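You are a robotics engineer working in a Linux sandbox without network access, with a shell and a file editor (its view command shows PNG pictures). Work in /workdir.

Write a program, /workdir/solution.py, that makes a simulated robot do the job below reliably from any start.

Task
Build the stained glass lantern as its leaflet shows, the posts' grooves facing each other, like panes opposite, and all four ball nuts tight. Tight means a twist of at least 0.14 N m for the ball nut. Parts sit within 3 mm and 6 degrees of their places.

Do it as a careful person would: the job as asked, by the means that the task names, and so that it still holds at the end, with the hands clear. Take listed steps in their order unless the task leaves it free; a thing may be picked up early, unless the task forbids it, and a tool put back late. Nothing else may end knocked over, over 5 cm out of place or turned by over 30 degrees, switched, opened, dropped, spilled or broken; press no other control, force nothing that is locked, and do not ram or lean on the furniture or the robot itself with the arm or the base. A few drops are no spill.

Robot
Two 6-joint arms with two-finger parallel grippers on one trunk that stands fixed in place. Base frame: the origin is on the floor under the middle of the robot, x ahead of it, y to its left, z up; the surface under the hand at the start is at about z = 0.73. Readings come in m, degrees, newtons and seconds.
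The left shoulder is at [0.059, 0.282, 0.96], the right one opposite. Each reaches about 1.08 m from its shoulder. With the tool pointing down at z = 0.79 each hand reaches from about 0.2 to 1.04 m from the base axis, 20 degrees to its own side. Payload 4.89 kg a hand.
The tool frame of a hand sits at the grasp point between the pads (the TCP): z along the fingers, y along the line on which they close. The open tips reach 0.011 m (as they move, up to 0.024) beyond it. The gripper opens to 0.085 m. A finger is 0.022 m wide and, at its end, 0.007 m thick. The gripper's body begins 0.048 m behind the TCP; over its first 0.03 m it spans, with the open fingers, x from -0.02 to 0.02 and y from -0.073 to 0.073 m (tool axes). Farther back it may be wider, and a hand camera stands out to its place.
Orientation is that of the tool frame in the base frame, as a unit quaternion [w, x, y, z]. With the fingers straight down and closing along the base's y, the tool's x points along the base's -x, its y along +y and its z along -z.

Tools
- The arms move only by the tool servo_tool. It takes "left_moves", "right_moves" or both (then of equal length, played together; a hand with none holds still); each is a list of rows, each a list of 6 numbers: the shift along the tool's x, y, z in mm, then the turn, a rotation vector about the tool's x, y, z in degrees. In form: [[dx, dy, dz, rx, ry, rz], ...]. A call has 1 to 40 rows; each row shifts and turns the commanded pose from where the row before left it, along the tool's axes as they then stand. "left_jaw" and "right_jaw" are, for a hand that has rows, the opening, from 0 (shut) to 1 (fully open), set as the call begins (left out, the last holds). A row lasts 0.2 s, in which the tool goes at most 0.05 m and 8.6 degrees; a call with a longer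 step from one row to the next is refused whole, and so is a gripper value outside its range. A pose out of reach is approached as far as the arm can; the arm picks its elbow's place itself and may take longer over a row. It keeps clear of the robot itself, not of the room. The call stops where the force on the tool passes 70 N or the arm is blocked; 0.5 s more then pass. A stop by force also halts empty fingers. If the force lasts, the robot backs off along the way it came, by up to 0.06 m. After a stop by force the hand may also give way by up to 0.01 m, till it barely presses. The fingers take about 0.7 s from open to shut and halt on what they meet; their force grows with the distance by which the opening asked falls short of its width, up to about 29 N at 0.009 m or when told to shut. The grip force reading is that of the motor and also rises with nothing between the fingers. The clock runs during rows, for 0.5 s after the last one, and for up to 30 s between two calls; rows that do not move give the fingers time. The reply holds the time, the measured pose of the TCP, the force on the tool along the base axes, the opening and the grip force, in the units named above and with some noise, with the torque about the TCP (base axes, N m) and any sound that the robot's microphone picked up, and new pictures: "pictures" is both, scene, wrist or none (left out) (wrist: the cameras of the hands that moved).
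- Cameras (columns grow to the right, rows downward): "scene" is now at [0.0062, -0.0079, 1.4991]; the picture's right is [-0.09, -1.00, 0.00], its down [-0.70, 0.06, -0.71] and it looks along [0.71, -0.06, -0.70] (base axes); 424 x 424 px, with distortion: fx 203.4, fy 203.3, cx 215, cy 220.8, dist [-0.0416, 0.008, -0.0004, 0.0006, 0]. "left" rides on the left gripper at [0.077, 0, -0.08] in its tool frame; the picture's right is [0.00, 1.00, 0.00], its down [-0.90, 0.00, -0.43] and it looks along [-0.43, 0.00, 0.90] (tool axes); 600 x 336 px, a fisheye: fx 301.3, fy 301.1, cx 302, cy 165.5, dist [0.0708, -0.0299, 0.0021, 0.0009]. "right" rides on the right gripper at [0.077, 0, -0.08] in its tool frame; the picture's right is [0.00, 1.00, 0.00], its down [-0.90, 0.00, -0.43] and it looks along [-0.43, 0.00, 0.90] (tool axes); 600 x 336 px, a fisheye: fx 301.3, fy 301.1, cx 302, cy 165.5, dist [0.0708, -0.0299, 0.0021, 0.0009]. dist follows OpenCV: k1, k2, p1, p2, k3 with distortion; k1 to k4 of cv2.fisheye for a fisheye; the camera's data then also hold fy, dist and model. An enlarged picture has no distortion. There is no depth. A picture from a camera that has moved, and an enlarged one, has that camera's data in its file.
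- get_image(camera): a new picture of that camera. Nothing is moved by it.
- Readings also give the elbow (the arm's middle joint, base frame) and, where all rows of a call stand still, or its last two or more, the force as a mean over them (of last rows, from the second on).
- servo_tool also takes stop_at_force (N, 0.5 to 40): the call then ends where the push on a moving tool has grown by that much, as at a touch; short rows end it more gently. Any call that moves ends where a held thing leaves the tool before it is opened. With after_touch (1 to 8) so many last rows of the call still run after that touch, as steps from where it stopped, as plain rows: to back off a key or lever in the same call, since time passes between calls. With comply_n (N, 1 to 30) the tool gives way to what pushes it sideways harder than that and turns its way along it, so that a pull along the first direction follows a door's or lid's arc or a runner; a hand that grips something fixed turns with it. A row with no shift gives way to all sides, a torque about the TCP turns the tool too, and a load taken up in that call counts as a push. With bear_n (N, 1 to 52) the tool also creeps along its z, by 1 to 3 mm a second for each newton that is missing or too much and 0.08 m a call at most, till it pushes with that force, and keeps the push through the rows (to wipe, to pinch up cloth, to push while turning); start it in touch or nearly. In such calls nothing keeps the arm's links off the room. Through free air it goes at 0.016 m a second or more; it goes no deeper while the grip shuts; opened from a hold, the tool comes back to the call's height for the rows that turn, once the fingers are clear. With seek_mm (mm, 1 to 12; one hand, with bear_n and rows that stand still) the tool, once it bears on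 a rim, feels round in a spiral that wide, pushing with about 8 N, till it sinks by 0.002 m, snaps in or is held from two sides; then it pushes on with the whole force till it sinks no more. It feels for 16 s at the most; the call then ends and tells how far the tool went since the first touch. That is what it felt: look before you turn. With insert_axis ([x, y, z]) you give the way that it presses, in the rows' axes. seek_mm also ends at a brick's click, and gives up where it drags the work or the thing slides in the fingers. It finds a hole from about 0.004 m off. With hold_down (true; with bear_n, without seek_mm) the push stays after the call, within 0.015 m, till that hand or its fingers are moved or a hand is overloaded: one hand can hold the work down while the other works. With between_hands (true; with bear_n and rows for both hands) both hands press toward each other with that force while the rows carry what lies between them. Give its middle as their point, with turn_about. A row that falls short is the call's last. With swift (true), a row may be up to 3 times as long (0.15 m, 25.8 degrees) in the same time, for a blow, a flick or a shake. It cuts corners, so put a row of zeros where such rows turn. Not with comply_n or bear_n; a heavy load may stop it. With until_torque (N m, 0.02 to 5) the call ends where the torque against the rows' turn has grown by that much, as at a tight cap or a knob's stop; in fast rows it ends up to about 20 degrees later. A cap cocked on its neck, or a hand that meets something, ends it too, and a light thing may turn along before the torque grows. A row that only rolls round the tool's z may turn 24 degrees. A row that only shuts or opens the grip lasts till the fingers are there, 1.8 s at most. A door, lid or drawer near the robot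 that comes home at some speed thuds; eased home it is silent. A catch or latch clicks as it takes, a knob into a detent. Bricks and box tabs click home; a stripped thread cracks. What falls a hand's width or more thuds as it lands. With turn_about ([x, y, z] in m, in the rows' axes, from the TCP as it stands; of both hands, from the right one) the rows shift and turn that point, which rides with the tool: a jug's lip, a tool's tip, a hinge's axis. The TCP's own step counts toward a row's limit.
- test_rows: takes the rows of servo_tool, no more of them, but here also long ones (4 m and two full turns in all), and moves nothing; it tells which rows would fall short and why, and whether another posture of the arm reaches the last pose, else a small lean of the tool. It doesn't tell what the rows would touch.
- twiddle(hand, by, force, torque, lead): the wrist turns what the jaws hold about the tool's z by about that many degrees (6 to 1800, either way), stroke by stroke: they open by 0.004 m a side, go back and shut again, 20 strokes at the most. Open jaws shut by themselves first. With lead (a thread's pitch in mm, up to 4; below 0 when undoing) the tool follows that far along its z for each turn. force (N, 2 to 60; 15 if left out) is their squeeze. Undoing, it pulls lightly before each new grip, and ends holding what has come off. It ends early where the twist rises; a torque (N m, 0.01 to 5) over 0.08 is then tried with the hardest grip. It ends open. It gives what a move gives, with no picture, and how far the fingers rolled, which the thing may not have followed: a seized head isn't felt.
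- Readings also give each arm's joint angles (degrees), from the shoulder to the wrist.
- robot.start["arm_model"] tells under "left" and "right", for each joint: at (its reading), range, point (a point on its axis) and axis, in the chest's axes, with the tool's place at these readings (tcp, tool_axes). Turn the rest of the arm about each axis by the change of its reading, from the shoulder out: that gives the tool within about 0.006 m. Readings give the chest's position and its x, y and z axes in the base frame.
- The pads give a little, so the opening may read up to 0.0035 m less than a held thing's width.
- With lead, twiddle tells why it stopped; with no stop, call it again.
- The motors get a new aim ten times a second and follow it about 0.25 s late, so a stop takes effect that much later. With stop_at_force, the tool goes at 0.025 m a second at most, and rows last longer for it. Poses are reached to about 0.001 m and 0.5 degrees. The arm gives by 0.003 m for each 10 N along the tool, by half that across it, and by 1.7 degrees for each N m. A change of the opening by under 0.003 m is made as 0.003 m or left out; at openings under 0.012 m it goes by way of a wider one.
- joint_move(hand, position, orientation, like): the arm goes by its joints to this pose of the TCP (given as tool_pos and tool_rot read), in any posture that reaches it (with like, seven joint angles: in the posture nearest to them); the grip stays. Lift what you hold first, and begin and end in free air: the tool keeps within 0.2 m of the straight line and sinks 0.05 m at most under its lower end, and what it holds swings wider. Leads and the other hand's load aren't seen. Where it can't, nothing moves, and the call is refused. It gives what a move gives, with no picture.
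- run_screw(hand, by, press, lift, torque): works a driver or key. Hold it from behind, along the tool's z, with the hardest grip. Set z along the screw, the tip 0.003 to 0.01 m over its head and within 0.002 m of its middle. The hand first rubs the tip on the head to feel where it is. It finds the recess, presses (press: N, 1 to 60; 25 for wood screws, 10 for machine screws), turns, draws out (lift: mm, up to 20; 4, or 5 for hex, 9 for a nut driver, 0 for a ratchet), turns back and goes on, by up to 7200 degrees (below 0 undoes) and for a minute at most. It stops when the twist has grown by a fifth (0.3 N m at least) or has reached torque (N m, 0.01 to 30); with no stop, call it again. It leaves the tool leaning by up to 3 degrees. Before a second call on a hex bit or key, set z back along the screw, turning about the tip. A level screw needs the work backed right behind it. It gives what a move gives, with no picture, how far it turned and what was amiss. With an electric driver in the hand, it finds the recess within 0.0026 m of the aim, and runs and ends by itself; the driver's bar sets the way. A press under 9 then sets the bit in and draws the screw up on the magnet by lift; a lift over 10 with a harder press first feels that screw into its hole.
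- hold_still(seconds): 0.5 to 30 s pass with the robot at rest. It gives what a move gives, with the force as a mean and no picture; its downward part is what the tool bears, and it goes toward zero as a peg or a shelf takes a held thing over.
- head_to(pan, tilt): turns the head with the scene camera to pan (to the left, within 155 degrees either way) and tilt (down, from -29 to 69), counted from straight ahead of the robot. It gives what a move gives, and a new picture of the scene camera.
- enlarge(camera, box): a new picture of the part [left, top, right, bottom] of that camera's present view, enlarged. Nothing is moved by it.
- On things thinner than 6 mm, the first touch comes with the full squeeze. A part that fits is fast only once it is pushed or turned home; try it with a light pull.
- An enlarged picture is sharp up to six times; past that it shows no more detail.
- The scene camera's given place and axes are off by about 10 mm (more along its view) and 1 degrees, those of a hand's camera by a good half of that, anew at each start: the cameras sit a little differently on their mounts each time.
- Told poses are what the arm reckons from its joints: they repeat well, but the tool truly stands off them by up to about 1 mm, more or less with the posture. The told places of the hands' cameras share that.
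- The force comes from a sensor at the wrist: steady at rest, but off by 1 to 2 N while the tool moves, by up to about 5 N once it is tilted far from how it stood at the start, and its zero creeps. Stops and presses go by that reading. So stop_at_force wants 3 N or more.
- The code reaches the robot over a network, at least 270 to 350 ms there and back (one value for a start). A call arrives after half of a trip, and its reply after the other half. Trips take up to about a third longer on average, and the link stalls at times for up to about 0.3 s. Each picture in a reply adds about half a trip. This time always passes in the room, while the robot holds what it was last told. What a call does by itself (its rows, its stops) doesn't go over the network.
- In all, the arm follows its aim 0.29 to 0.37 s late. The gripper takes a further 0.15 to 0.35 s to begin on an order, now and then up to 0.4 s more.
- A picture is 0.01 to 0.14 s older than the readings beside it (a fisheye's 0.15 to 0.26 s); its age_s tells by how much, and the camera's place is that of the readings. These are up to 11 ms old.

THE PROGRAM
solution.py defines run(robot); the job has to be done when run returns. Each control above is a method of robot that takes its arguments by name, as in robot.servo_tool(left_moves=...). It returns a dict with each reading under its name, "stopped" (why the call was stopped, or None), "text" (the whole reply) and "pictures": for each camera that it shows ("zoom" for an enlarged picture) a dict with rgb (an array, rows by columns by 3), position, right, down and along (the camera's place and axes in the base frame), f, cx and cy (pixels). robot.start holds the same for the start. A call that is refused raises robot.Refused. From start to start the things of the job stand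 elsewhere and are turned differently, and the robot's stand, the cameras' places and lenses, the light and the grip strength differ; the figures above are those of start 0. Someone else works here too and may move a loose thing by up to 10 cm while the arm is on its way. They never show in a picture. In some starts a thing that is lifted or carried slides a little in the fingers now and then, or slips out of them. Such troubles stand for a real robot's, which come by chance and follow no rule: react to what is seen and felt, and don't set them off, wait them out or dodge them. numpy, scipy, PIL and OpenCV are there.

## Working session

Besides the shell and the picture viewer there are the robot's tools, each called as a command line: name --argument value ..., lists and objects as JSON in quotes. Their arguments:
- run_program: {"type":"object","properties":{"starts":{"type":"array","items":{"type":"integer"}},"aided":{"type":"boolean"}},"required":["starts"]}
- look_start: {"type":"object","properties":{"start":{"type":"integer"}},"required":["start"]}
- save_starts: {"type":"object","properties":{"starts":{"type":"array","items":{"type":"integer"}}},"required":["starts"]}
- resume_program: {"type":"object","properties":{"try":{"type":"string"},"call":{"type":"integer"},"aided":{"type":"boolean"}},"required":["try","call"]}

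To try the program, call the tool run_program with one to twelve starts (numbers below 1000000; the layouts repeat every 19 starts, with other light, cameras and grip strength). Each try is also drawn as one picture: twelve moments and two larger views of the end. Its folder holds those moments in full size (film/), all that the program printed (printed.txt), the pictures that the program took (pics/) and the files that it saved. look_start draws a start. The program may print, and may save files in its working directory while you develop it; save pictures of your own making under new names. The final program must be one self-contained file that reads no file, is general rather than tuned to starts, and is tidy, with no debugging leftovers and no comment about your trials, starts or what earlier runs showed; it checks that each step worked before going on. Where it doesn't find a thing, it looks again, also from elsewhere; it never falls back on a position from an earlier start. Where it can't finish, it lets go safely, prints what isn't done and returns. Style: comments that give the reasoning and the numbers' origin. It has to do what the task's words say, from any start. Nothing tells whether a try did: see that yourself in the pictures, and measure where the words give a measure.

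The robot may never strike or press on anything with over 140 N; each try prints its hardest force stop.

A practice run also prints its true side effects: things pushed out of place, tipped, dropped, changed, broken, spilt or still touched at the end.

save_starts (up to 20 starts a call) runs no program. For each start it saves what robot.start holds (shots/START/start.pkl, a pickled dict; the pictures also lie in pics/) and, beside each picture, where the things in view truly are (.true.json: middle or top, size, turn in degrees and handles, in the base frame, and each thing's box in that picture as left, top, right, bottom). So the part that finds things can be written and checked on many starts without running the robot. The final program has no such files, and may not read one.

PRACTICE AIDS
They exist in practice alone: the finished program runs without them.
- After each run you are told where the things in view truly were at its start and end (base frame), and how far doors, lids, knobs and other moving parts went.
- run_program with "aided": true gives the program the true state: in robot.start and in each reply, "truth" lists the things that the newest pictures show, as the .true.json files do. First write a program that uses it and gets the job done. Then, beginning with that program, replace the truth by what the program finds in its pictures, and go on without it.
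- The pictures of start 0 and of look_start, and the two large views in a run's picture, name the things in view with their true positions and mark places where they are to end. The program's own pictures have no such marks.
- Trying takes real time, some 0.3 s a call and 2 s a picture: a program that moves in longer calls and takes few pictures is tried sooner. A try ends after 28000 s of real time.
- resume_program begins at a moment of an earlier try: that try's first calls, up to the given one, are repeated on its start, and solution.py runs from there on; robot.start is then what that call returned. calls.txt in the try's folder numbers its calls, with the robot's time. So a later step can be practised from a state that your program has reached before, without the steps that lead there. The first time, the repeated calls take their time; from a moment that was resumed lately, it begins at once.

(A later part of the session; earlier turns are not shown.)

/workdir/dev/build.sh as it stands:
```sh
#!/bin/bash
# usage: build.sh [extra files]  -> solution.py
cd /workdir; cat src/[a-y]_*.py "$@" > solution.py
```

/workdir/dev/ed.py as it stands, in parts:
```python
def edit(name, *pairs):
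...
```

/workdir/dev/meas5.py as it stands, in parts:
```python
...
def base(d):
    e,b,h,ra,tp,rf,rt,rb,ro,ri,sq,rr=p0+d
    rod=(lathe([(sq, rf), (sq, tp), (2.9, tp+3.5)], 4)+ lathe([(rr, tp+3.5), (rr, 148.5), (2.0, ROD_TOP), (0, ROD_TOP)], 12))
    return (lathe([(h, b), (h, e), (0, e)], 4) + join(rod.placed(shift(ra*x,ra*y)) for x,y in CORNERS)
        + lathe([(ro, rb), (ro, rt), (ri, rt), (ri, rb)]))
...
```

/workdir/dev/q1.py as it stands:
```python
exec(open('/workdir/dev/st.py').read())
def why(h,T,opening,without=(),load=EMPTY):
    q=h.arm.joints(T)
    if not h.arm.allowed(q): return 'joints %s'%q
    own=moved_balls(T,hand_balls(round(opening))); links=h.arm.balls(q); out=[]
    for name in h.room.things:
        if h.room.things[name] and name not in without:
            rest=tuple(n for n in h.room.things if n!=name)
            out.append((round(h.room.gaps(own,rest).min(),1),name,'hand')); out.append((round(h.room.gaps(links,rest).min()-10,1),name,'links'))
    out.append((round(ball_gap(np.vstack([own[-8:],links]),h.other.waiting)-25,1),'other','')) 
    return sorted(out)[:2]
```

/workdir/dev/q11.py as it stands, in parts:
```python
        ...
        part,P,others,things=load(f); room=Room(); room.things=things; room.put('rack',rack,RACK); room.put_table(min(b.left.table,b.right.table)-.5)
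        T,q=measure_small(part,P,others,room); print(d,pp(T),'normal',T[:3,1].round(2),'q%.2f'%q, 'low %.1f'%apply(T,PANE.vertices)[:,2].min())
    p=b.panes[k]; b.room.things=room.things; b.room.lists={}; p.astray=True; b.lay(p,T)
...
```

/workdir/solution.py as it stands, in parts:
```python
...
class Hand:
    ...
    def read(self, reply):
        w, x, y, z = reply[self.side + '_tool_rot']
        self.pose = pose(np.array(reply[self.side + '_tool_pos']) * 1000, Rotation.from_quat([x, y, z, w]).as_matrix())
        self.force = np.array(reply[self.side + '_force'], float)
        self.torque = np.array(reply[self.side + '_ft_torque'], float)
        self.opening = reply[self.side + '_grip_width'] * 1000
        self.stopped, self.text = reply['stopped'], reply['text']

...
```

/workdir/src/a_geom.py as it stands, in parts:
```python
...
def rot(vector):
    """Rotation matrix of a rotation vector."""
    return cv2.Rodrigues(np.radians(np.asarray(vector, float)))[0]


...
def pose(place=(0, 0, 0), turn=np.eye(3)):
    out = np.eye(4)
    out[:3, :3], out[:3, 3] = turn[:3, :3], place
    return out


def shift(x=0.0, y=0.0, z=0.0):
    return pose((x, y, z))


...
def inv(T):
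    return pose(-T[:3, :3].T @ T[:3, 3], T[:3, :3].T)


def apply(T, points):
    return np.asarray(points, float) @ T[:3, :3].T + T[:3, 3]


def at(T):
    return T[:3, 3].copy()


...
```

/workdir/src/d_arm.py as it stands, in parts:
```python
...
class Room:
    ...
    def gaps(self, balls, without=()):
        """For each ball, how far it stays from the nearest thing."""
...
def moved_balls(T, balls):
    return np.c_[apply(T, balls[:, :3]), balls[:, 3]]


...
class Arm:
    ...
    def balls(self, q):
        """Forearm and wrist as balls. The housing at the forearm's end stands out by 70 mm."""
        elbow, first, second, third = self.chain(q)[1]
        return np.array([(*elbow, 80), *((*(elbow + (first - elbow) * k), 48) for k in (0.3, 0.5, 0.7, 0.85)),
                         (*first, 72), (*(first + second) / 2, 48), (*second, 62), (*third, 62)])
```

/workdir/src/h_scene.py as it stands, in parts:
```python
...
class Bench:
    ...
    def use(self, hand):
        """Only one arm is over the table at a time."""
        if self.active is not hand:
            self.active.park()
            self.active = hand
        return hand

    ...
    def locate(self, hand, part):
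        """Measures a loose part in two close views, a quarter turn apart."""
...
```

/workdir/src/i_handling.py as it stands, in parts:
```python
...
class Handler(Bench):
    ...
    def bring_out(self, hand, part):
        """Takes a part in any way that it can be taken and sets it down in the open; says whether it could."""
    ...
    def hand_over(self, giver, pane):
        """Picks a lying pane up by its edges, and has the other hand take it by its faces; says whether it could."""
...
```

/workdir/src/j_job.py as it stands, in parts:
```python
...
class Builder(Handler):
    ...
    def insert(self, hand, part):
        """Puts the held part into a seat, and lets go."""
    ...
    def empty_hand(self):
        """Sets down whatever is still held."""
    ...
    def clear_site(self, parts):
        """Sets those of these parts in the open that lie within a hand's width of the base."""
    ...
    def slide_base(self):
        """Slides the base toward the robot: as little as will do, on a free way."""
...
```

```bash
cd /workdir; cat > /tmp/e3.py <<'EOF'
import sys; sys.path.insert(0,'dev'); from ed import edit
edit('i', ("        balls, options = moved_balls(part.pose, part.kind.balls * [1, 1, 1, 0.7]), []", "                room, far = max(ends)"), '''        balls, options = moved_balls(shift(z=2) @ part.pose, part.kind.balls * [1, 1, 1, 0.7]), []
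        fallen = balls * [1, 1, 0, 1] + [0, 0, balls[:, 2].min(), 0]        # once it is off what it leans on
        above = np.r_[apply(part.pose, part.kind.middle) + 150 * Z, 0][None]

        def gap(body, way):
            return self.room.gaps(body + np.r_[way, 0], ('table', part.name)).min()
        for way in (rot(Z * angle) @ X for angle in range(0, 360, 15)):
            ends = []
            for far in range(9, 100 if part.type == 'pane' else 55, 9):
                if gap(balls, way * far) < min(gap(balls, 0 * way), 3) - 1:
                    break
                ends += [(min(2 * gap(fallen, way * far), 40) + min(gap(above, way * far), 120) / 3, far)] * (far > 20)
            if ends:
''')
edit('j', ('    def clear_site(self, parts):', '    def slide_base('), '''    def clear_round(self, middle, reach, parts):
        """Sets those of these parts in the open that lie loose within a square round a place."""
        for part in parts:
            if part.pose is not None and part.seat is None and np.abs(apply(inv(middle), at(part.pose))[:2]).max() < reach:
                try:
                    self.locate(self.use(self.right), part)
                    self.bring_out(self.right, part)
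                except Trouble as trouble:
                    print(f'{part.name}: {trouble}')
                    self.empty_hand()

''',
"            return self.clear_site([p for p in (self.dish, self.light, self.roof, *self.nuts) if p.pose[0, 3] < base.pose[0, 3]])",
"            nearer = [p for p in (self.dish, self.light, self.roof, *self.nuts) if p.pose is not None and p.pose[0, 3] < base.pose[0, 3]]\n            return self.clear_round(base.pose, SITE, nearer)",
"        self.clear_site(self.nuts)", "        self.clear_round(self.base.pose, SITE, self.nuts)",
"for the sensor\n", "for the sensor\nSITE = 66 + 110         # half the base's width, and a hand's\n",
"""            if part.type == 'pane' and not grasps and self.hand_over(hand.other, part):
                return
""", """            if part.type == 'pane' and not grasps:
                if self.hand_over(hand.other, part):
                    return
                self.clear_round(shift(*apply(part.pose, part.kind.middle)), 120, [self.roof, *self.nuts])
""")
EOF
python3 /tmp/e3.py; sed -i "s/T,q=measure_small(part,P,others,room); print(d/T,q=measure_small(part,P,others,room); room.remove('roof'); print(d/" dev/q11.py; timeout 550 python3 dev/q11.py
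```

```text
[ 715.09 -311.1   740.03] yaw 22.12 tilt 89.62
   start [ 710.06 -297.28  797.73] yaw 180.00 tilt 160.00 [ 0.34 -0.   -0.94]
   right way [-0. -1.  0.] 54 287
   then [False, True]
   1.3s
   left False
   0.4s
020_start64 [573.77  29.91 753.26] yaw 87.29 tilt 90.02 normal [0.02 0.51 0.86] q0.90 low 732.8
  give right False
   start [619.64  27.34 815.69] yaw -90.00 tilt 160.00 [ 0.34  0.   -0.94]
   right way [-1.  0.  0.] 99 845
   then [False, False]
   2.3s
  give left False
   start [619.64  27.34 815.69] yaw 90.00 tilt 160.00 [ 0.34 -0.   -0.94]
   left way [-1.  0.  0.] 99 842
   then [False, False]
   2.3s
020_start62 [783.34  76.12 745.42] yaw 95.58 tilt 89.48 normal [ 0.03 -0.36  0.93] q0.80 low 730.5
  give right False
   start [838.91  62.6  800.36] yaw -90.00 tilt 180.00 [ 0.  0. -1.]
   right way [-0. -1.  0.] 45 397
   then [False, False]
   1.5s
  give left False
   start [837.1   81.18 807.53] yaw 90.00 tilt 180.00 [-0. -0. -1.]
   left way [-0. -1.  0.] 45 451
   then [False, False]
   1.9s
```

```bash
cd /workdir; dev/build.sh dev/hook.py dev/t7.py; python3 -m pyflakes solution.py 2>/dev/null | head; python3 -c "import ast;ast.parse(open('solution.py').read())"
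```

```text
(no output)
```

run_program --starts '[43,45,47,49,50,51,53,55,56,62,63,64]'

```text
start 43: the program ran to its end; ended at 2273 s after 743 calls; force stops 0; side effects: none; picture: runs/021_start43/film.png
truly, at the start (base frame, m): lantern base middle [0.679, -0.02, 0.805], turned -3.0 degrees; candle dish middle [0.431, -0.273, 0.736], turned 29.0 degrees; tea light middle [0.682, -0.16, 0.748], turned -56.0 degrees; grooved corner post middle [0.648, 0.239, 0.795], turned -175.0 degrees; grooved corner post middle [0.653, 0.195, 0.795], turned 95.0 degrees; grooved corner post middle [0.657, 0.151, 0.795], turned -85.0 degrees; grooved corner post middle [0.661, 0.107, 0.795], turned 95.0 degrees; tulip pane middle [0.778, 0.253, 0.794], turned -175.0 degrees; diamond pane middle [0.79, 0.122, 0.794], turned -175.0 degrees; tulip pane middle [0.782, 0.209, 0.794], turned -175.0 degrees; diamond pane middle [0.786, 0.165, 0.794], turned -175.0 degrees; top frame middle [0.783, -0.207, 0.756], turned 90.0 degrees; lantern roof middle [0.833, -0.01, 0.756], turned -164.0 degrees; ball nut middle [0.829, -0.365, 0.74], turned 119.0 degrees; ball nut middle [0.541, -0.128, 0.74], turned -171.0 degrees; ball nut middle [0.873, -0.14, 0.74], turned 14.0 degrees
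truly, at the end (base frame, m): lantern base middle [0.679, -0.019, 0.805], turned -4.0 degrees; candle dish middle [0.679, -0.019, 0.758], turned 41.0 degrees; tea light middle [0.679, -0.019, 0.763], turned -76.0 degrees; grooved corner post middle [0.727, 0.022, 0.807], turned 175.0 degrees; grooved corner post middle [0.721, -0.067, 0.807], turned 87.0 degrees; grooved corner post middle [0.637, 0.028, 0.807], turned -91.0 degrees; grooved corner post middle [0.631, -0.062, 0.807], turned -3.0 degrees; tulip pane middle [0.682, 0.025, 0.806], turned 176.0 degrees; diamond pane middle [0.634, -0.016, 0.806], turned 86.0 degrees; tulip pane middle [0.676, -0.065, 0.806], turned 177.0 degrees; diamond pane middle [0.723, -0.022, 0.806], turned -94.0 degrees; top frame middle [0.679, -0.02, 0.866], turned 86.0 degrees; lantern roof middle [0.678, -0.019, 0.89], turned 176.0 degrees; ball nut middle [0.631, -0.061, 0.882], turned -102.0 degrees; ball nut middle [0.721, -0.067, 0.882], turned -43.0 degrees; ball nut middle [0.727, 0.023, 0.882], turned -163.0 degrees
The lantern is built, and all four nuts are tight.

start 45: the program ran to its end; ended at 2685 s after 927 calls; force stops 0; side effects: none; picture: runs/021_start45/film.png
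truly, at the start (base frame, m): lantern base middle [0.691, -0.058, 0.805], turned -175.0 degrees; candle dish middle [0.462, -0.368, 0.745], turned 179.0 degrees; tea light middle [0.726, -0.389, 0.748], turned 28.0 degrees; grooved corner post middle [0.538, 0.233, 0.795], turned 175.0 degrees; grooved corner post middle [0.534, 0.189, 0.795], turned 85.0 degrees; grooved corner post middle [0.53, 0.146, 0.795], turned -95.0 degrees; grooved corner post middle [0.526, 0.102, 0.795], turned 85.0 degrees; tulip pane middle [0.667, 0.223, 0.794], turned 175.0 degrees; diamond pane middle [0.655, 0.091, 0.794], turned 175.0 degrees; tulip pane middle [0.663, 0.179, 0.794], turned 175.0 degrees; diamond pane middle [0.659, 0.135, 0.794], turned 175.0 degrees; top frame middle [0.658, -0.259, 0.756], turned 93.0 degrees; lantern roof middle [0.523, -0.209, 0.766], turned -180.0 degrees; ball nut middle [0.683, -0.455, 0.74], turned 39.0 degrees; ball nut middle [0.614, -0.455, 0.74], turned -87.0 degrees; ball nut middle [0.47, -0.139, 0.74], turned -156.0 degrees
truly, at the end (base frame, m): lantern base middle [0.669, -0.052, 0.805], turned -168.0 degrees; candle dish middle [0.669, -0.051, 0.758], turned -145.0 degrees; tea light middle [0.669, -0.053, 0.763], turned 27.0 degrees; grooved corner post middle [0.703, 0.002, 0.807], turned -168.0 degrees; grooved corner post middle [0.723, -0.086, 0.807], turned 102.0 degrees; grooved corner post middle [0.615, -0.017, 0.807], turned -78.0 degrees; grooved corner post middle [0.635, -0.105, 0.807], turned 9.0 degrees; tulip pane middle [0.66, -0.007, 0.806], turned -168.0 degrees; diamond pane middle [0.714, -0.043, 0.806], turned 102.0 degrees; tulip pane middle [0.679, -0.095, 0.806], turned -167.0 degrees; diamond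 pane middle [0.626, -0.061, 0.806], turned 103.0 degrees; top frame middle [0.669, -0.051, 0.866], turned 102.0 degrees; lantern roof middle [0.669, -0.051, 0.89], turned -168.0 degrees; ball nut middle [0.703, 0.002, 0.882], turned -123.0 degrees; ball nut middle [0.615, -0.017, 0.882], turned 88.0 degrees; ball nut middle [0.722, -0.086, 0.882], turned 9.0 degrees
pane 2: it slipped out of the fingers
nut 1: it slipped out of the fingers
nut 2: it slipped out of the fingers
nut 4: the nut 4 is no longer where it was
nut 4: it slipped out of the fingers
The lantern is built, and all four nuts are tight.

start 47: the program ran to its end; ended at 2467 s after 852 calls; force stops 0; side effects: none; picture: runs/021_start47/film.png
truly, at the start (base frame, m): lantern base middle [0.569, -0.041, 0.805], turned -11.0 degrees; candle dish middle [0.573, -0.445, 0.736], turned -147.0 degrees; tea light middle [0.605, -0.366, 0.744], turned -18.0 degrees; grooved corner post middle [0.527, 0.265, 0.795], turned 163.0 degrees; grooved corner post middle [0.514, 0.223, 0.795], turned 73.0 degrees; grooved corner post middle [0.502, 0.18, 0.795], turned -107.0 degrees; grooved corner post middle [0.489, 0.138, 0.795], turned 73.0 degrees; tulip pane middle [0.652, 0.229, 0.794], turned 163.0 degrees; diamond pane middle [0.614, 0.103, 0.794], turned 163.0 degrees; tulip pane middle [0.639, 0.187, 0.794], turned 163.0 degrees; diamond pane middle [0.627, 0.145, 0.794], turned 163.0 degrees; top frame middle [0.633, -0.207, 0.756], turned 90.0 degrees; lantern roof middle [0.422, -0.344, 0.764], turned 168.0 degrees; ball nut middle [0.423, -0.023, 0.74], turned 156.0 degrees; ball nut middle [0.721, -0.126, 0.74], turned -106.0 degrees; ball nut middle [0.72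, -0.322, 0.74], turned 22.0 degrees
truly, at the end (base frame, m): lantern base middle [0.568, -0.04, 0.805], turned -11.0 degrees; candle dish middle [0.568, -0.04, 0.758], turned -120.0 degrees; tea light middle [0.569, -0.041, 0.763], turned 58.0 degrees; grooved corner post middle [0.621, -0.005, 0.807], turned 170.0 degrees; grooved corner post middle [0.604, -0.093, 0.807], turned 80.0 degrees; grooved corner post middle [0.533, 0.012, 0.807], turned -101.0 degrees; grooved corner post middle [0.516, -0.076, 0.807], turned -13.0 degrees; tulip pane middle [0.525, -0.031, 0.806], turned 79.0 degrees; diamond pane middle [0.56, -0.085, 0.806], turned 169.0 degrees; tulip pane middle [0.612, -0.048, 0.806], turned 79.0 degrees; diamond pane middle [0.577, 0.003, 0.806], turned 169.0 degrees; top frame middle [0.569, -0.041, 0.866], turned 79.0 degrees; lantern roof middle [0.569, -0.04, 0.89], turned 169.0 degrees; ball nut middle [0.516, -0.076, 0.882], turned -100.0 degrees; ball nut middle [0.621, -0.005, 0.882], turned -123.0 degrees; ball nut middle [0.533, 0.012, 0.882], turned 49.0 degrees
nut 1: the nut 1 is no longer where it was
nut 2: the nut 2 is no longer where it was
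The lantern is built, and all four nuts are tight.

start 49: the program ran to its end; ended at 2427 s after 877 calls; force stops 0; side effects: none; picture: runs/021_start49/film.png
truly, at the start (base frame, m): lantern base middle [0.786, -0.005, 0.805], turned -91.0 degrees; candle dish middle [0.654, -0.196, 0.746], turned -143.0 degrees; tea light middle [0.546, -0.154, 0.738], turned 151.0 degrees; grooved corner post middle [0.661, 0.26, 0.795], turned 175.0 degrees; grooved corner post middle [0.657, 0.216, 0.795], turned 85.0 degrees; grooved corner post middle [0.653, 0.173, 0.795], turned -95.0 degrees; grooved corner post middle [0.65, 0.129, 0.795], turned 85.0 degrees; tulip pane middle [0.79, 0.251, 0.794], turned 175.0 degrees; diamond pane middle [0.779, 0.12, 0.794], turned 175.0 degrees; tulip pane middle [0.787, 0.207, 0.794], turned 175.0 degrees; diamond pane middle [0.783, 0.163, 0.794], turned 175.0 degrees; top frame middle [0.837, -0.195, 0.756], turned 89.0 degrees; lantern roof middle [0.592, -0.019, 0.756], turned -61.0 degrees; ball nut middle [0.82, -0.37, 0.74], turned 28.0 degrees; ball nut middle [0.884, -0.358, 0.742], turned -104.0 degrees; ball nut middle [0.614, -0.307, 0.74], turned 152.0 degrees
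truly, at the end (base frame, m): lantern base middle [0.752, -0.017, 0.805], turned -103.0 degrees; candle dish middle [0.752, -0.017, 0.758], turned -141.0 degrees; tea light middle [0.752, -0.017, 0.763], turned 154.0 degrees; grooved corner post middle [0.806, 0.017, 0.807], turned 166.0 degrees; grooved corner post middle [0.698, -0.051, 0.807], turned -13.0 degrees; grooved corner post middle [0.718, 0.037, 0.807], turned -103.0 degrees; grooved corner post middle [0.786, -0.071, 0.807], turned 78.0 degrees; tulip pane middle [0.763, 0.027, 0.806], turned 167.0 degrees; diamond pane middle [0.796, -0.027, 0.806], turned 77.0 degrees; tulip pane middle [0.741, -0.061, 0.806], turned 167.0 degrees; diamond pane middle [0.708, -0.007, 0.806], turned 77.0 degrees; top frame middle [0.753, -0.017, 0.866], turned 77.0 degrees; lantern roof middle [0.753, -0.017, 0.89], turned -103.0 degrees; ball nut middle [0.718, 0.037, 0.882], turned -106.0 degrees; ball nut middle [0.786, -0.071, 0.882], turned -102.0 degrees; ball nut middle [0.698, -0.051, 0.882], turned -61.0 degrees
frame: it slipped out of the fingers
frame: the frame was not found
nut 3: the nut 3 is no longer where it was
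The lantern is built, and all four nuts are tight.

start 50: the program ran to its end; ended at 2316 s after 798 calls; force stops 0; side effects: none; picture: runs/021_start50/film.png
truly, at the start (base frame, m): lantern base middle [0.558, -0.156, 0.805], turned -93.0 degrees; candle dish middle [0.527, -0.346, 0.746], turned -13.0 degrees; tea light middle [0.453, -0.526, 0.738], turned -64.0 degrees; grooved corner post middle [0.452, 0.191, 0.795], turned 174.0 degrees; grooved corner post middle [0.447, 0.147, 0.795], turned 84.0 degrees; grooved corner post middle [0.443, 0.103, 0.795], turned -96.0 degrees; grooved corner post middle [0.438, 0.059, 0.795], turned 84.0 degrees; tulip pane middle [0.581, 0.179, 0.794], turned 174.0 degrees; diamond pane middle [0.568, 0.048, 0.794], turned 174.0 degrees; tulip pane middle [0.577, 0.135, 0.794], turned 174.0 degrees; diamond pane middle [0.572, 0.092, 0.794], turned 174.0 degrees; top frame middle [0.633, -0.307, 0.756], turned 90.0 degrees; lantern roof middle [0.366, -0.086, 0.756], turned 35.0 degrees; ball nut middle [0.693, -0.478, 0.74], turned -72.0 degrees; ball nut middle [0.403, -0.405, 0.74], turned 179.0 degrees; ball nut middle [0.397, -0.203, 0.74], turned 79.0 degrees
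truly, at the end (base frame, m): lantern base middle [0.557, -0.157, 0.805], turned -93.0 degrees; candle dish middle [0.557, -0.156, 0.758], turned 47.0 degrees; grooved corner post middle [0.604, -0.114, 0.807], turned 178.0 degrees; grooved corner post middle [0.6, -0.204, 0.807], turned 85.0 degrees; grooved corner post middle [0.514, -0.11, 0.807], turned -95.0 degrees; grooved corner post middle [0.51, -0.199, 0.807], turned -1.0 degrees; tulip pane middle [0.559, -0.113, 0.806], turned 177.0 degrees; diamond pane middle [0.602, -0.158, 0.806], turned 87.0 degrees; tulip pane middle [0.555, -0.2, 0.806], turned 177.0 degrees; diamond pane middle [0.511, -0.155, 0.806], turned 87.0 degrees; top frame middle [0.557, -0.157, 0.866], turned 87.0 degrees; lantern roof middle [0.556, -0.158, 0.89], turned -3.0 degrees; ball nut middle [0.514, -0.109, 0.882], turned -13.0 degrees; ball nut middle [0.604, -0.114, 0.882], turned -41.0 degrees; ball nut middle [0.6, -0.204, 0.882], turned -133.0 degrees; ball nut middle [0.51, -0.199, 0.882], turned -41.0 degrees
The lantern is built, and all four nuts are tight.

start 51: the program ran to its end; ended at 1635 s after 667 calls; force stops 0; side effects: none; picture: runs/021_start51/film.png
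truly, at the start (base frame, m): lantern base middle [0.433, -0.043, 0.805], turned 90.0 degrees; candle dish middle [0.292, -0.203, 0.736], turned 110.0 degrees; tea light middle [0.452, -0.444, 0.738], turned -119.0 degrees; grooved corner post middle [0.504, 0.241, 0.795], turned -171.0 degrees; grooved corner post middle [0.511, 0.198, 0.795], turned 99.0 degrees; grooved corner post middle [0.517, 0.154, 0.795], turned -81.0 degrees; grooved corner post middle [0.524, 0.111, 0.795], turned 99.0 degrees; tulip pane middle [0.633, 0.262, 0.794], turned -171.0 degrees; diamond pane middle [0.652, 0.132, 0.794], turned -171.0 degrees; tulip pane middle [0.639, 0.219, 0.794], turned -171.0 degrees; diamond pane middle [0.646, 0.175, 0.794], turned -171.0 degrees; top frame middle [0.633, -0.207, 0.756], turned 90.0 degrees; lantern roof middle [0.619, -0.022, 0.756], turned -179.0 degrees; ball nut middle [0.429, -0.338, 0.744], turned -159.0 degrees; ball nut middle [0.417, -0.203, 0.74], turned -114.0 degrees; ball nut middle [0.65, -0.383, 0.74], turned 166.0 degrees
truly, at the end (base frame, m): lantern base middle [0.433, -0.043, 0.805], turned 90.0 degrees; candle dish middle [0.433, -0.042, 0.758], turned 157.0 degrees; tea light middle [0.574, -0.425, 0.738], turned 53.0 degrees; grooved corner post middle [0.504, 0.241, 0.795], turned -171.0 degrees; grooved corner post middle [0.511, 0.198, 0.795], turned 99.0 degrees; grooved corner post middle [0.517, 0.154, 0.795], turned -81.0 degrees; grooved corner post middle [0.524, 0.111, 0.795], turned 99.0 degrees; tulip pane middle [0.633, 0.262, 0.794], turned -171.0 degrees; diamond pane middle [0.652, 0.132, 0.794], turned -171.0 degrees; tulip pane middle [0.639, 0.219, 0.794], turned -171.0 degrees; diamond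 pane middle [0.646, 0.175, 0.794], turned -171.0 degrees; top frame middle [0.633, -0.207, 0.756], turned 90.0 degrees; lantern roof middle [0.619, -0.022, 0.756], turned -179.0 degrees; ball nut middle [0.429, -0.338, 0.744], turned -159.0 degrees; ball nut middle [0.262, -0.038, 0.742], turned 56.0 degrees; ball nut middle [0.65, -0.383, 0.74], turned 166.0 degrees
light: the light does not come to lie well
light: the fingers missed the light
light: the light does not come to lie well
light: the light does not come to lie well
light: the light does not come to lie well
light: the light does not come to lie well
light: the light does not come to lie well
Stopped: the light could not be built in.
Not built in: light, post 1, post 2, post 3, post 4, pane 1, pane 2, pane 3, pane 4, frame, nut 1, nut 2, nut 3, nut 4, roof.

start 53: the program ran to its end; ended at 2271 s after 797 calls; force stops 0; side effects: none; picture: runs/021_start53/film.png
truly, at the start (base frame, m): lantern base middle [0.755, -0.019, 0.805], turned -97.0 degrees; candle dish middle [0.881, -0.074, 0.736], turned -94.0 degrees; tea light middle [0.597, -0.348, 0.744], turned -50.0 degrees; grooved corner post middle [0.668, 0.237, 0.795], turned -155.0 degrees; grooved corner post middle [0.686, 0.197, 0.795], turned 115.0 degrees; grooved corner post middle [0.704, 0.157, 0.795], turned -65.0 degrees; grooved corner post middle [0.723, 0.117, 0.795], turned 115.0 degrees; tulip pane middle [0.785, 0.293, 0.794], turned -155.0 degrees; diamond pane middle [0.84, 0.173, 0.794], turned -155.0 degrees; tulip pane middle [0.804, 0.253, 0.794], turned -155.0 degrees; diamond pane middle [0.822, 0.213, 0.794], turned -155.0 degrees; top frame middle [0.814, -0.249, 0.756], turned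 88.0 degrees; lantern roof middle [0.6, -0.001, 0.756], turned -96.0 degrees; ball nut middle [0.638, -0.157, 0.742], turned 96.0 degrees; ball nut middle [0.653, -0.294, 0.75], turned -27.0 degrees; ball nut middle [0.735, -0.152, 0.74], turned 57.0 degrees
truly, at the end (base frame, m): lantern base middle [0.755, -0.019, 0.805], turned -98.0 degrees; candle dish middle [0.755, -0.019, 0.758], turned -75.0 degrees; tea light middle [0.755, -0.019, 0.763], turned -45.0 degrees; grooved corner post middle [0.806, 0.02, 0.807], turned 172.0 degrees; grooved corner post middle [0.705, -0.057, 0.807], turned -8.0 degrees; grooved corner post middle [0.716, 0.032, 0.807], turned -98.0 degrees; grooved corner post middle [0.794, -0.07, 0.807], turned 82.0 degrees; tulip pane middle [0.761, 0.026, 0.806], turned 172.0 degrees; diamond pane middle [0.711, -0.012, 0.806], turned -97.0 degrees; tulip pane middle [0.75, -0.063, 0.806], turned 172.0 degrees; diamond pane middle [0.799, -0.025, 0.806], turned -97.0 degrees; top frame middle [0.755, -0.018, 0.866], turned 82.0 degrees; lantern roof middle [0.755, -0.018, 0.89], turned -98.0 degrees; ball nut middle [0.704, -0.057, 0.882], turned 31.0 degrees; ball nut middle [0.716, 0.032, 0.882], turned -172.0 degrees; ball nut middle [0.793, -0.069, 0.882], turned 32.0 degrees
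The lantern is built, and all four nuts are tight.

start 55: the program ran to its end; ended at 2725 s after 971 calls; force stops 0; side effects: none; picture: runs/021_start55/film.png
truly, at the start (base frame, m): lantern base middle [0.548, -0.023, 0.805], turned 8.0 degrees; candle dish middle [0.378, 0.035, 0.736], turned -101.0 degrees; tea light middle [0.424, -0.172, 0.744], turned -59.0 degrees; grooved corner post middle [0.439, 0.243, 0.795], turned -158.0 degrees; grooved corner post middle [0.455, 0.202, 0.795], turned 112.0 degrees; grooved corner post middle [0.472, 0.161, 0.795], turned -68.0 degrees; grooved corner post middle [0.489, 0.121, 0.795], turned 112.0 degrees; tulip pane middle [0.558, 0.294, 0.794], turned -158.0 degrees; diamond pane middle [0.608, 0.172, 0.794], turned -158.0 degrees; tulip pane middle [0.575, 0.253, 0.794], turned -158.0 degrees; diamond pane middle [0.592, 0.212, 0.794], turned -158.0 degrees; top frame middle [0.633, -0.207, 0.756], turned 90.0 degrees; lantern roof middle [0.686, -0.076, 0.756], turned 58.0 degrees; ball nut middle [0.448, -0.397, 0.74], turned -175.0 degrees; ball nut middle [0.653, -0.379, 0.74], turned -55.0 degrees; ball nut middle [0.403, -0.241, 0.74], turned -145.0 degrees
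truly, at the end (base frame, m): lantern base middle [0.546, -0.022, 0.805], turned 7.0 degrees; candle dish middle [0.546, -0.022, 0.758], turned -132.0 degrees; tea light middle [0.546, -0.023, 0.763], turned -93.0 degrees; grooved corner post middle [0.585, 0.028, 0.807], turned -172.0 degrees; grooved corner post middle [0.596, -0.061, 0.807], turned 92.0 degrees; grooved corner post middle [0.496, 0.017, 0.807], turned -83.0 degrees; grooved corner post middle [0.507, -0.073, 0.807], turned 8.0 degrees; tulip pane middle [0.54, 0.022, 0.806], turned -173.0 degrees; diamond pane middle [0.5, -0.028, 0.806], turned -83.0 degrees; tulip pane middle [0.552, -0.067, 0.806], turned -173.0 degrees; diamond pane middle [0.592, -0.017, 0.806], turned -83.0 degrees; top frame middle [0.546, -0.022, 0.866], turned 97.0 degrees; lantern roof middle [0.546, -0.022, 0.89], turned 97.0 degrees; ball nut middle [0.507, -0.073, 0.882], turned 16.0 degrees; ball nut middle [0.496, 0.016, 0.882], turned 130.0 degrees; ball nut middle [0.585, 0.028, 0.882], turned -121.0 degrees
light: the light is no longer where it was
post 3: the post 3 sticks on its way down
nut 1: it slipped out of the fingers
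The lantern is built, and all four nuts are tight.

start 56: the program ran to its end; ended at 3752 s after 1542 calls; force stops 0; side effects: none; picture: runs/021_start56/film.png
truly, at the start (base frame, m): lantern base middle [0.596, -0.04, 0.805], turned -80.0 degrees; candle dish middle [0.28, -0.19, 0.736], turned -123.0 degrees; tea light middle [0.54, -0.236, 0.748], turned -61.0 degrees; grooved corner post middle [0.481, 0.278, 0.795], turned 175.0 degrees; grooved corner post middle [0.477, 0.234, 0.795], turned 85.0 degrees; grooved corner post middle [0.473, 0.191, 0.795], turned -95.0 degrees; grooved corner post middle [0.469, 0.147, 0.795], turned 85.0 degrees; tulip pane middle [0.611, 0.268, 0.794], turned 175.0 degrees; diamond pane middle [0.599, 0.137, 0.794], turned 175.0 degrees; tulip pane middle [0.607, 0.224, 0.794], turned 175.0 degrees; diamond pane middle [0.603, 0.181, 0.794], turned 175.0 degrees; top frame middle [0.659, -0.252, 0.756], turned 90.0 degrees; lantern roof middle [0.344, -0.023, 0.756], turned 155.0 degrees; ball nut middle [0.38, -0.157, 0.74], turned -128.0 degrees; ball nut middle [0.455, -0.038, 0.74], turned -86.0 degrees; ball nut middle [0.467, -0.253, 0.75], turned -173.0 degrees
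truly, at the end (base frame, m): lantern base middle [0.595, -0.04, 0.805], turned -81.0 degrees; tea light middle [0.596, -0.041, 0.763], turned -65.0 degrees; grooved corner post middle [0.632, 0.012, 0.807], turned -171.0 degrees; grooved corner post middle [0.647, -0.077, 0.807], turned 101.0 degrees; grooved corner post middle [0.544, -0.003, 0.807], turned -80.0 degrees; grooved corner post middle [0.558, -0.092, 0.807], turned 9.0 degrees; tulip pane middle [0.639, -0.032, 0.806], turned 100.0 degrees; diamond pane middle [0.603, -0.084, 0.806], turned -171.0 degrees; tulip pane middle [0.551, -0.047, 0.806], turned 99.0 degrees; diamond pane middle [0.588, 0.004, 0.806], turned -170.0 degrees; top frame middle [0.595, -0.04, 0.866], turned 99.0 degrees; lantern roof middle [0.595, -0.04, 0.89], turned 100.0 degrees; ball nut middle [0.647, -0.077, 0.882], turned -11.0 degrees; ball nut middle [0.544, -0.003, 0.882], turned 78.0 degrees; ball nut middle [0.632, 0.011, 0.882], turned -19.0 degrees; ball nut middle [0.558, -0.092, 0.882], turned 94.0 degrees
pane 1: the pane 3 was not found
pane 1: it slipped out of the fingers
pane 2: the fingers met something at the pane 2
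pane 2: the fingers met something at the pane 2
pane 1: it slipped out of the fingers
pane 1: it slipped out of the fingers
The lantern is built, and all four nuts are tight.

start 62: the program ran to its end; ended at 2487 s after 857 calls; force stops 0; side effects: none; picture: runs/021_start62/film.png
truly, at the start (base frame, m): lantern base middle [0.679, -0.02, 0.805], turned -3.0 degrees; candle dish middle [0.43, -0.273, 0.736], turned 29.0 degrees; tea light middle [0.682, -0.16, 0.748], turned -56.0 degrees; grooved corner post middle [0.649, 0.239, 0.795], turned -175.0 degrees; grooved corner post middle [0.653, 0.195, 0.795], turned 95.0 degrees; grooved corner post middle [0.657, 0.151, 0.795], turned -85.0 degrees; grooved corner post middle [0.661, 0.107, 0.795], turned 95.0 degrees; tulip pane middle [0.778, 0.253, 0.794], turned -175.0 degrees; diamond pane middle [0.79, 0.121, 0.794], turned -175.0 degrees; tulip pane middle [0.782, 0.209, 0.794], turned -175.0 degrees; diamond pane middle [0.786, 0.165, 0.794], turned -175.0 degrees; top frame middle [0.783, -0.207, 0.756], turned 90.0 degrees; lantern roof middle [0.833, -0.011, 0.756], turned -164.0 degrees; ball nut middle [0.829, -0.365, 0.74], turned 119.0 degrees; ball nut middle [0.541, -0.128, 0.74], turned -171.0 degrees; ball nut middle [0.873, -0.141, 0.74], turned 14.0 degrees
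truly, at the end (base frame, m): lantern base middle [0.678, -0.02, 0.805], turned -3.0 degrees; candle dish middle [0.678, -0.019, 0.758], turned 23.0 degrees; tea light middle [0.678, -0.02, 0.763], turned -14.0 degrees; grooved corner post middle [0.725, 0.022, 0.807], turned 177.0 degrees; grooved corner post middle [0.72, -0.067, 0.807], turned 88.0 degrees; grooved corner post middle [0.635, 0.027, 0.807], turned -93.0 degrees; grooved corner post middle [0.631, -0.063, 0.807], turned -3.0 degrees; tulip pane middle [0.679, 0.025, 0.806], turned 177.0 degrees; diamond pane middle [0.633, -0.018, 0.806], turned 87.0 degrees; tulip pane middle [0.676, -0.065, 0.806], turned 177.0 degrees; diamond pane middle [0.722, -0.023, 0.806], turned -93.0 degrees; top frame middle [0.678, -0.02, 0.866], turned 87.0 degrees; lantern roof middle [0.678, -0.02, 0.89], turned 177.0 degrees; ball nut middle [0.725, 0.023, 0.882], turned -75.0 degrees; ball nut middle [0.72, -0.067, 0.882], turned 55.0 degrees; ball nut middle [0.631, -0.062, 0.882], turned 159.0 degrees
pane 2: dropped for a test
The lantern is built, and all four nuts are tight.

start 63: the program ran to its end; ended at 818 s after 384 calls; force stops 0; side effects: none; picture: runs/021_start63/film.png
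truly, at the start (base frame, m): lantern base middle [0.627, -0.077, 0.805], turned 82.0 degrees; candle dish middle [0.554, -0.278, 0.746], turned 42.0 degrees; tea light middle [0.505, -0.03, 0.738], turned 34.0 degrees; grooved corner post middle [0.604, 0.247, 0.795], turned 162.0 degrees; grooved corner post middle [0.59, 0.206, 0.795], turned 72.0 degrees; grooved corner post middle [0.576, 0.164, 0.795], turned -108.0 degrees; grooved corner post middle [0.562, 0.122, 0.795], turned 72.0 degrees; tulip pane middle [0.728, 0.208, 0.794], turned 162.0 degrees; diamond pane middle [0.686, 0.083, 0.794], turned 162.0 degrees; tulip pane middle [0.714, 0.166, 0.794], turned 162.0 degrees; diamond pane middle [0.7, 0.124, 0.794], turned 162.0 degrees; top frame middle [0.723, -0.289, 0.756], turned 100.0 degrees; lantern roof middle [0.68, -0.456, 0.764], turned -118.0 degrees; ball nut middle [0.802, -0.413, 0.75], turned -123.0 degrees; ball nut middle [0.738, -0.157, 0.74], turned 104.0 degrees; ball nut middle [0.466, -0.364, 0.74], turned -143.0 degrees
truly, at the end (base frame, m): lantern base middle [0.627, -0.077, 0.805], turned 82.0 degrees; candle dish middle [0.627, -0.077, 0.758], turned 19.0 degrees; tea light middle [0.626, -0.076, 0.763], turned 54.0 degrees; grooved corner post middle [0.677, -0.039, 0.807], turned 172.0 degrees; grooved corner post middle [0.665, -0.127, 0.807], turned 82.0 degrees; grooved corner post middle [0.588, -0.025, 0.807], turned -98.0 degrees; grooved corner post middle [0.576, -0.115, 0.807], turned -8.0 degrees; tulip pane middle [0.721, 0.184, 0.8], turned 161.0 degrees; diamond pane middle [0.687, 0.083, 0.794], turned 162.0 degrees; tulip pane middle [0.713, 0.161, 0.794], turned 162.0 degrees; diamond pane middle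 [0.701, 0.124, 0.794], turned 161.0 degrees; top frame middle [0.723, -0.289, 0.756], turned 100.0 degrees; lantern roof middle [0.68, -0.456, 0.764], turned -118.0 degrees; ball nut middle [0.802, -0.413, 0.75], turned -123.0 degrees; ball nut middle [0.359, -0.041, 0.742], turned -97.0 degrees; ball nut middle [0.466, -0.364, 0.74], turned -143.0 degrees
pane 1: dropped for a test
pane 1: the left hand has no clear way
pane 2: the left hand has no clear way
pane 2: the left hand has no clear way
pane 3: the left hand has no clear way
pane 3: the left hand has no clear way
pane 4: the left hand has no clear way
pane 4: the left hand has no clear way
pane 1: the left hand has no clear way
pane 1: the left hand has no clear way
pane 2: the left hand has no clear way
pane 2: the left hand has no clear way
pane 3: the left hand has no clear way
pane 3: the left hand has no clear way
pane 4: the left hand has no clear way
pane 4: the left hand has no clear way
pane 1: the left hand has no clear way
pane 1: the left hand has no clear way
pane 2: the left hand has no clear way
pane 2: the left hand has no clear way
pane 3: the left hand has no clear way
pane 3: the left hand has no clear way
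pane 4: the left hand has no clear way
pane 4: the left hand has no clear way
pane 1: the left hand has no clear way
Stopped: the pane 1 could not be built in.
While leaving: the left hand has no clear way.
Not built in: pane 1, pane 2, pane 3, pane 4, frame, nut 1, nut 2, nut 3, nut 4, roof.

start 64: the program ran to its end; ended at 2776 s after 997 calls; force stops 0; side effects: none; picture: runs/021_start64/film.png
truly, at the start (base frame, m): lantern base middle [0.691, -0.058, 0.805], turned -175.0 degrees; candle dish middle [0.463, -0.368, 0.745], turned 179.0 degrees; tea light middle [0.726, -0.389, 0.748], turned 28.0 degrees; grooved corner post middle [0.538, 0.233, 0.795], turned 175.0 degrees; grooved corner post middle [0.534, 0.19, 0.795], turned 85.0 degrees; grooved corner post middle [0.53, 0.146, 0.795], turned -95.0 degrees; grooved corner post middle [0.526, 0.102, 0.795], turned 85.0 degrees; tulip pane middle [0.667, 0.223, 0.794], turned 175.0 degrees; diamond pane middle [0.655, 0.092, 0.794], turned 175.0 degrees; tulip pane middle [0.663, 0.179, 0.794], turned 175.0 degrees; diamond pane middle [0.659, 0.136, 0.794], turned 175.0 degrees; top frame middle [0.658, -0.258, 0.756], turned 93.0 degrees; lantern roof middle [0.524, -0.209, 0.766], turned -180.0 degrees; ball nut middle [0.684, -0.454, 0.74], turned 39.0 degrees; ball nut middle [0.614, -0.455, 0.74], turned -87.0 degrees; ball nut middle [0.47, -0.139, 0.74], turned -156.0 degrees
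truly, at the end (base frame, m): lantern base middle [0.667, -0.052, 0.805], turned -168.0 degrees; tea light middle [0.667, -0.052, 0.763], turned 25.0 degrees; grooved corner post middle [0.701, 0.002, 0.807], turned -164.0 degrees; grooved corner post middle [0.72, -0.086, 0.807], turned 97.0 degrees; grooved corner post middle [0.613, -0.017, 0.807], turned -77.0 degrees; grooved corner post middle [0.633, -0.105, 0.807], turned 11.0 degrees; tulip pane middle [0.657, -0.008, 0.806], turned -168.0 degrees; diamond pane middle [0.712, -0.042, 0.806], turned -78.0 degrees; tulip pane middle [0.677, -0.095, 0.806], turned -168.0 degrees; diamond pane middle [0.624, -0.062, 0.806], turned 102.0 degrees; top frame middle [0.667, -0.052, 0.866], turned 101.0 degrees; lantern roof middle [0.667, -0.052, 0.89], turned -169.0 degrees; ball nut middle [0.701, 0.002, 0.882], turned -132.0 degrees; ball nut middle [0.613, -0.017, 0.882], turned 150.0 degrees; ball nut middle [0.72, -0.086, 0.882], turned 18.0 degrees; ball nut middle [0.632, -0.105, 0.882], turned 1.0 degrees
pane 4: dropped for a test
pane 4: the fingers met something at the pane 4
pane 4: the fingers met something at the pane 4
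nut 1: the nut 1 is no longer where it was
The lantern is built, and all four nuts are tight.
```

```bash
cd /workdir; sed -n '/##### light/,$p' runs/021_start51/log.txt | cut -c1-170 | head -45; echo; sed -n '/EXPERIMENT/,$p' runs/021_start63/log.txt | cut -c1-170 | head -12
```

```text
##### light
measure light [ 451.94 -444.33  732.3 ] yaw 2.70 tilt 0.25 q 1.04 moved [-0.06 -0.33 -1.2 ] 0.4s
 follow light q 0.98 [-0.22  0.34  0.27] [-0.16  0.04 -0.23]
 short -0.1 (38.2, np.float64(0.9416413209325336), 5) False
 close_on #117 light tool [ 451.3 -442.3  756.9] yaw 92.58 tilt 168.54 held [ 0.11  0.   -0.23] F [-0.4 -0.3  0.4] T [ 60. -50. -20.] open 37.6 
 held light q 0.73 [-0.18  0.05  0.28] [ 0.09 -0.26 -0.04] open 37.6
 lower #124 [ 573.88 -424.54  732.9 ] yaw -0.23 tilt 0.42 tool [ 573.91 -422.31  755.98] yaw 89.96 tilt 169.43
measure light [ 574.37 -425.09  731.39] yaw -0.38 tilt 0.30 q 1.07 moved [ 0.43 -0.47  0.7 ] 0.4s
 follow light q 0.99 [-0.35  0.52  0.78] [-0.05 -0.12  0.17]
 short -0.2 (38.2, np.float64(0.9229618318364625), 5) False
 close_on #133 light tool [ 573.2 -422.8  756.4] yaw 119.88 tilt 168.95 held [-0.14  0.   -0.21] F [-0.5  0.1  0. ] T [ 10. -60. -30.] open 37.6 
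 held light q 0.68 [-0.35  0.02 -0.15] [-0.36 -0.62  0.08] open 37.6
 lower #140 [ 574.02 -424.25  732.65] yaw -20.00 tilt 0.42 tool [ 573.82 -422.16  755.45] yaw 100.08 tilt 169.90
measure light [ 574.27 -424.73  731.55] yaw -3.25 tilt 0.27 q 1.08 moved [ 0.33 -0.55  0.87] 0.5s
 follow light q 0.99 [-0.24  0.36  0.53] [-0.11 -0.13  0.04]
 short -0.8 (38.2, np.float64(0.9225352726355105), 5) False
 close_on #154 light tool [ 573.4 -422.6  755.7] yaw 116.85 tilt 168.94 held [-0.16  0.   -0.84] F [-0.1  0.2  0.3] T [-10.   0. -20.] open 37.6 
 held light q 0.70 [-0.26  0.07 -0.16] [-0.21 -0.97  0.08] open 37.6
 lower #161 [ 573.24 -423.36  732.34] yaw -19.99 tilt 0.25 tool [ 573.76 -422.5   755.21] yaw 100.08 tilt 170.23
measure light [ 573.8  -423.62  731.5 ] yaw 0.07 tilt 0.30 q 1.07 moved [ 0.49 -0.23  0.81] 0.4s
 follow light q 0.99 [-0.29  0.18  0.65] [-0.11 -0.09  0.07]
 short 0.4 (38.2, np.float64(0.9292922800345276), 5) False
 close_on #171 light tool [ 572.8 -421.2  757.2] yaw 119.80 tilt 168.64 held [-0.3   0.    0.63] F [-0.1  0.4  0.5] T [-20.  20. -30.] open 37.6 
 held light q 0.72 [ 0.25  0.07 -0.41] [-0.33 -0.3   0.07] open 37.6
 lower #178 [ 573.81 -424.49  732.19] yaw -19.67 tilt 0.25 tool [ 573.79 -422.37  756.1 ] yaw 100.07 tilt 169.58
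measure light [ 574.22 -424.84  731.39] yaw 1.41 tilt 0.32 q 1.08 moved [ 0.46 -0.38  0.71] 0.5s
 follow light q 0.99 [-0.44  0.32  0.75] [-0.07 -0.12 -0.19]
 short 0.5 (38.2, np.float64(0.9237378539828847), 5) False
 close_on #187 light tool [ 572.5 -422.2  757.1] yaw 120.98 tilt 169.00 held [-0.67  0.    0.63] F [-0.1  0.3  0. ] T [-10.  10. -50.] open 37.6 
 held light q 0.71 [-0.23  0.03 -0.15] [-0.12 -0.73  0.06] open 37.6
 lower #194 [ 572.95 -424.21  732.49] yaw -19.90 tilt 0.41 tool [ 573.61 -421.69  756.21] yaw 100.06 tilt 170.05
TROUBLE light the light does not come to lie well [ 571.9 -413.7  801.9] yaw 100.23 tilt 169.85
##### light
measure light [ 573.44 -424.13  731.47] yaw 0.31 tilt 0.32 q 1.08 moved [0.41 0.02 0.78] 0.5s
 follow light q 0.99 [-0.26  0.5   0.61] [-0.07 -0.08  0.11]
 short 0.5 (38.2, np.float64(0.9269364196977898), 5) False
!! close_on the fingers missed the light
TROUBLE light the fingers missed the light [ 567.6 -414.1  800.8] yaw 120.46 tilt 168.75
##### light
measure light [ 573.44 -424.13  731.47] yaw 0.31 tilt 0.32 q 0.00 moved [0. 0. 0.] 0.0s
 spot light [ 495.39 -442.07  733.5 ] yaw 0.00 tilt 0.00
measure light [ 494.96 -442.78  731.75] yaw -0.43 tilt 0.19 q 0.90 moved [-0.43 -0.71 -1.75] 0.6s
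 follow light q 0.99 [-0.12  0.49  0.77] [-0.22 -0.14 -0.03]
 short 0.1 (38.2, np.float64(0.9298564815824983), 5) False
 close_on #225 light tool [ 494.4 -440.6  757.3] yaw 89.58 tilt 168.72 held [0.25 0.   0.21] F [0.5 0.2 0.8] T [ 20.  70. -40.] open 38.0 

EXPERIMENT drop [727.26 207.4  896.  ] yaw -18.32 tilt 0.71
TROUBLE pane 1 dropped for a test [ 728.1  208.4 1000.6] yaw -18.53 tilt 179.31
##### pane 1
measure pane 1 [723.55 207.81 739.59] yaw -17.12 tilt 4.92 q 0.35 moved [-5.5  -0.74 -0.78] 0.3s
measure pane 1 [726.33 203.02 739.89] yaw -18.35 tilt 2.16 q 0.49 moved [-2.72 -5.53 -0.48] 0.3s
 spot pane 1 [777.27 162.45 738.  ] yaw -110.00 tilt 90.00
measure pane 1 [758.62 165.63 749.45] yaw -101.42 tilt 53.26 q 0.37 moved [-18.65   3.18  11.45] 1.2s
 spot pane 1 [778.43 170.03 738.  ] yaw -106.00 tilt 90.00
measure pane 1 [713.48 154.49 833.51] yaw 161.13 tilt 144.24 q 0.62 moved [-64.95 -15.55  95.51] 1.0s
 follow pane 1 q 0.75 [1.8  1.85 0.02] [-0.43  0.02  0.56]
 short -0.8 (77.0, np.float64(29.261846298492998), np.float64(4.5)) False
 close_on #378 pane 1 tool [728.1 206.  773.8] yaw -107.59 tilt 168.30 held [-0.43  0.    0.05] F [-1.7  0.3  0.8] T [ 30. 220. -30.] open 78.5 
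```

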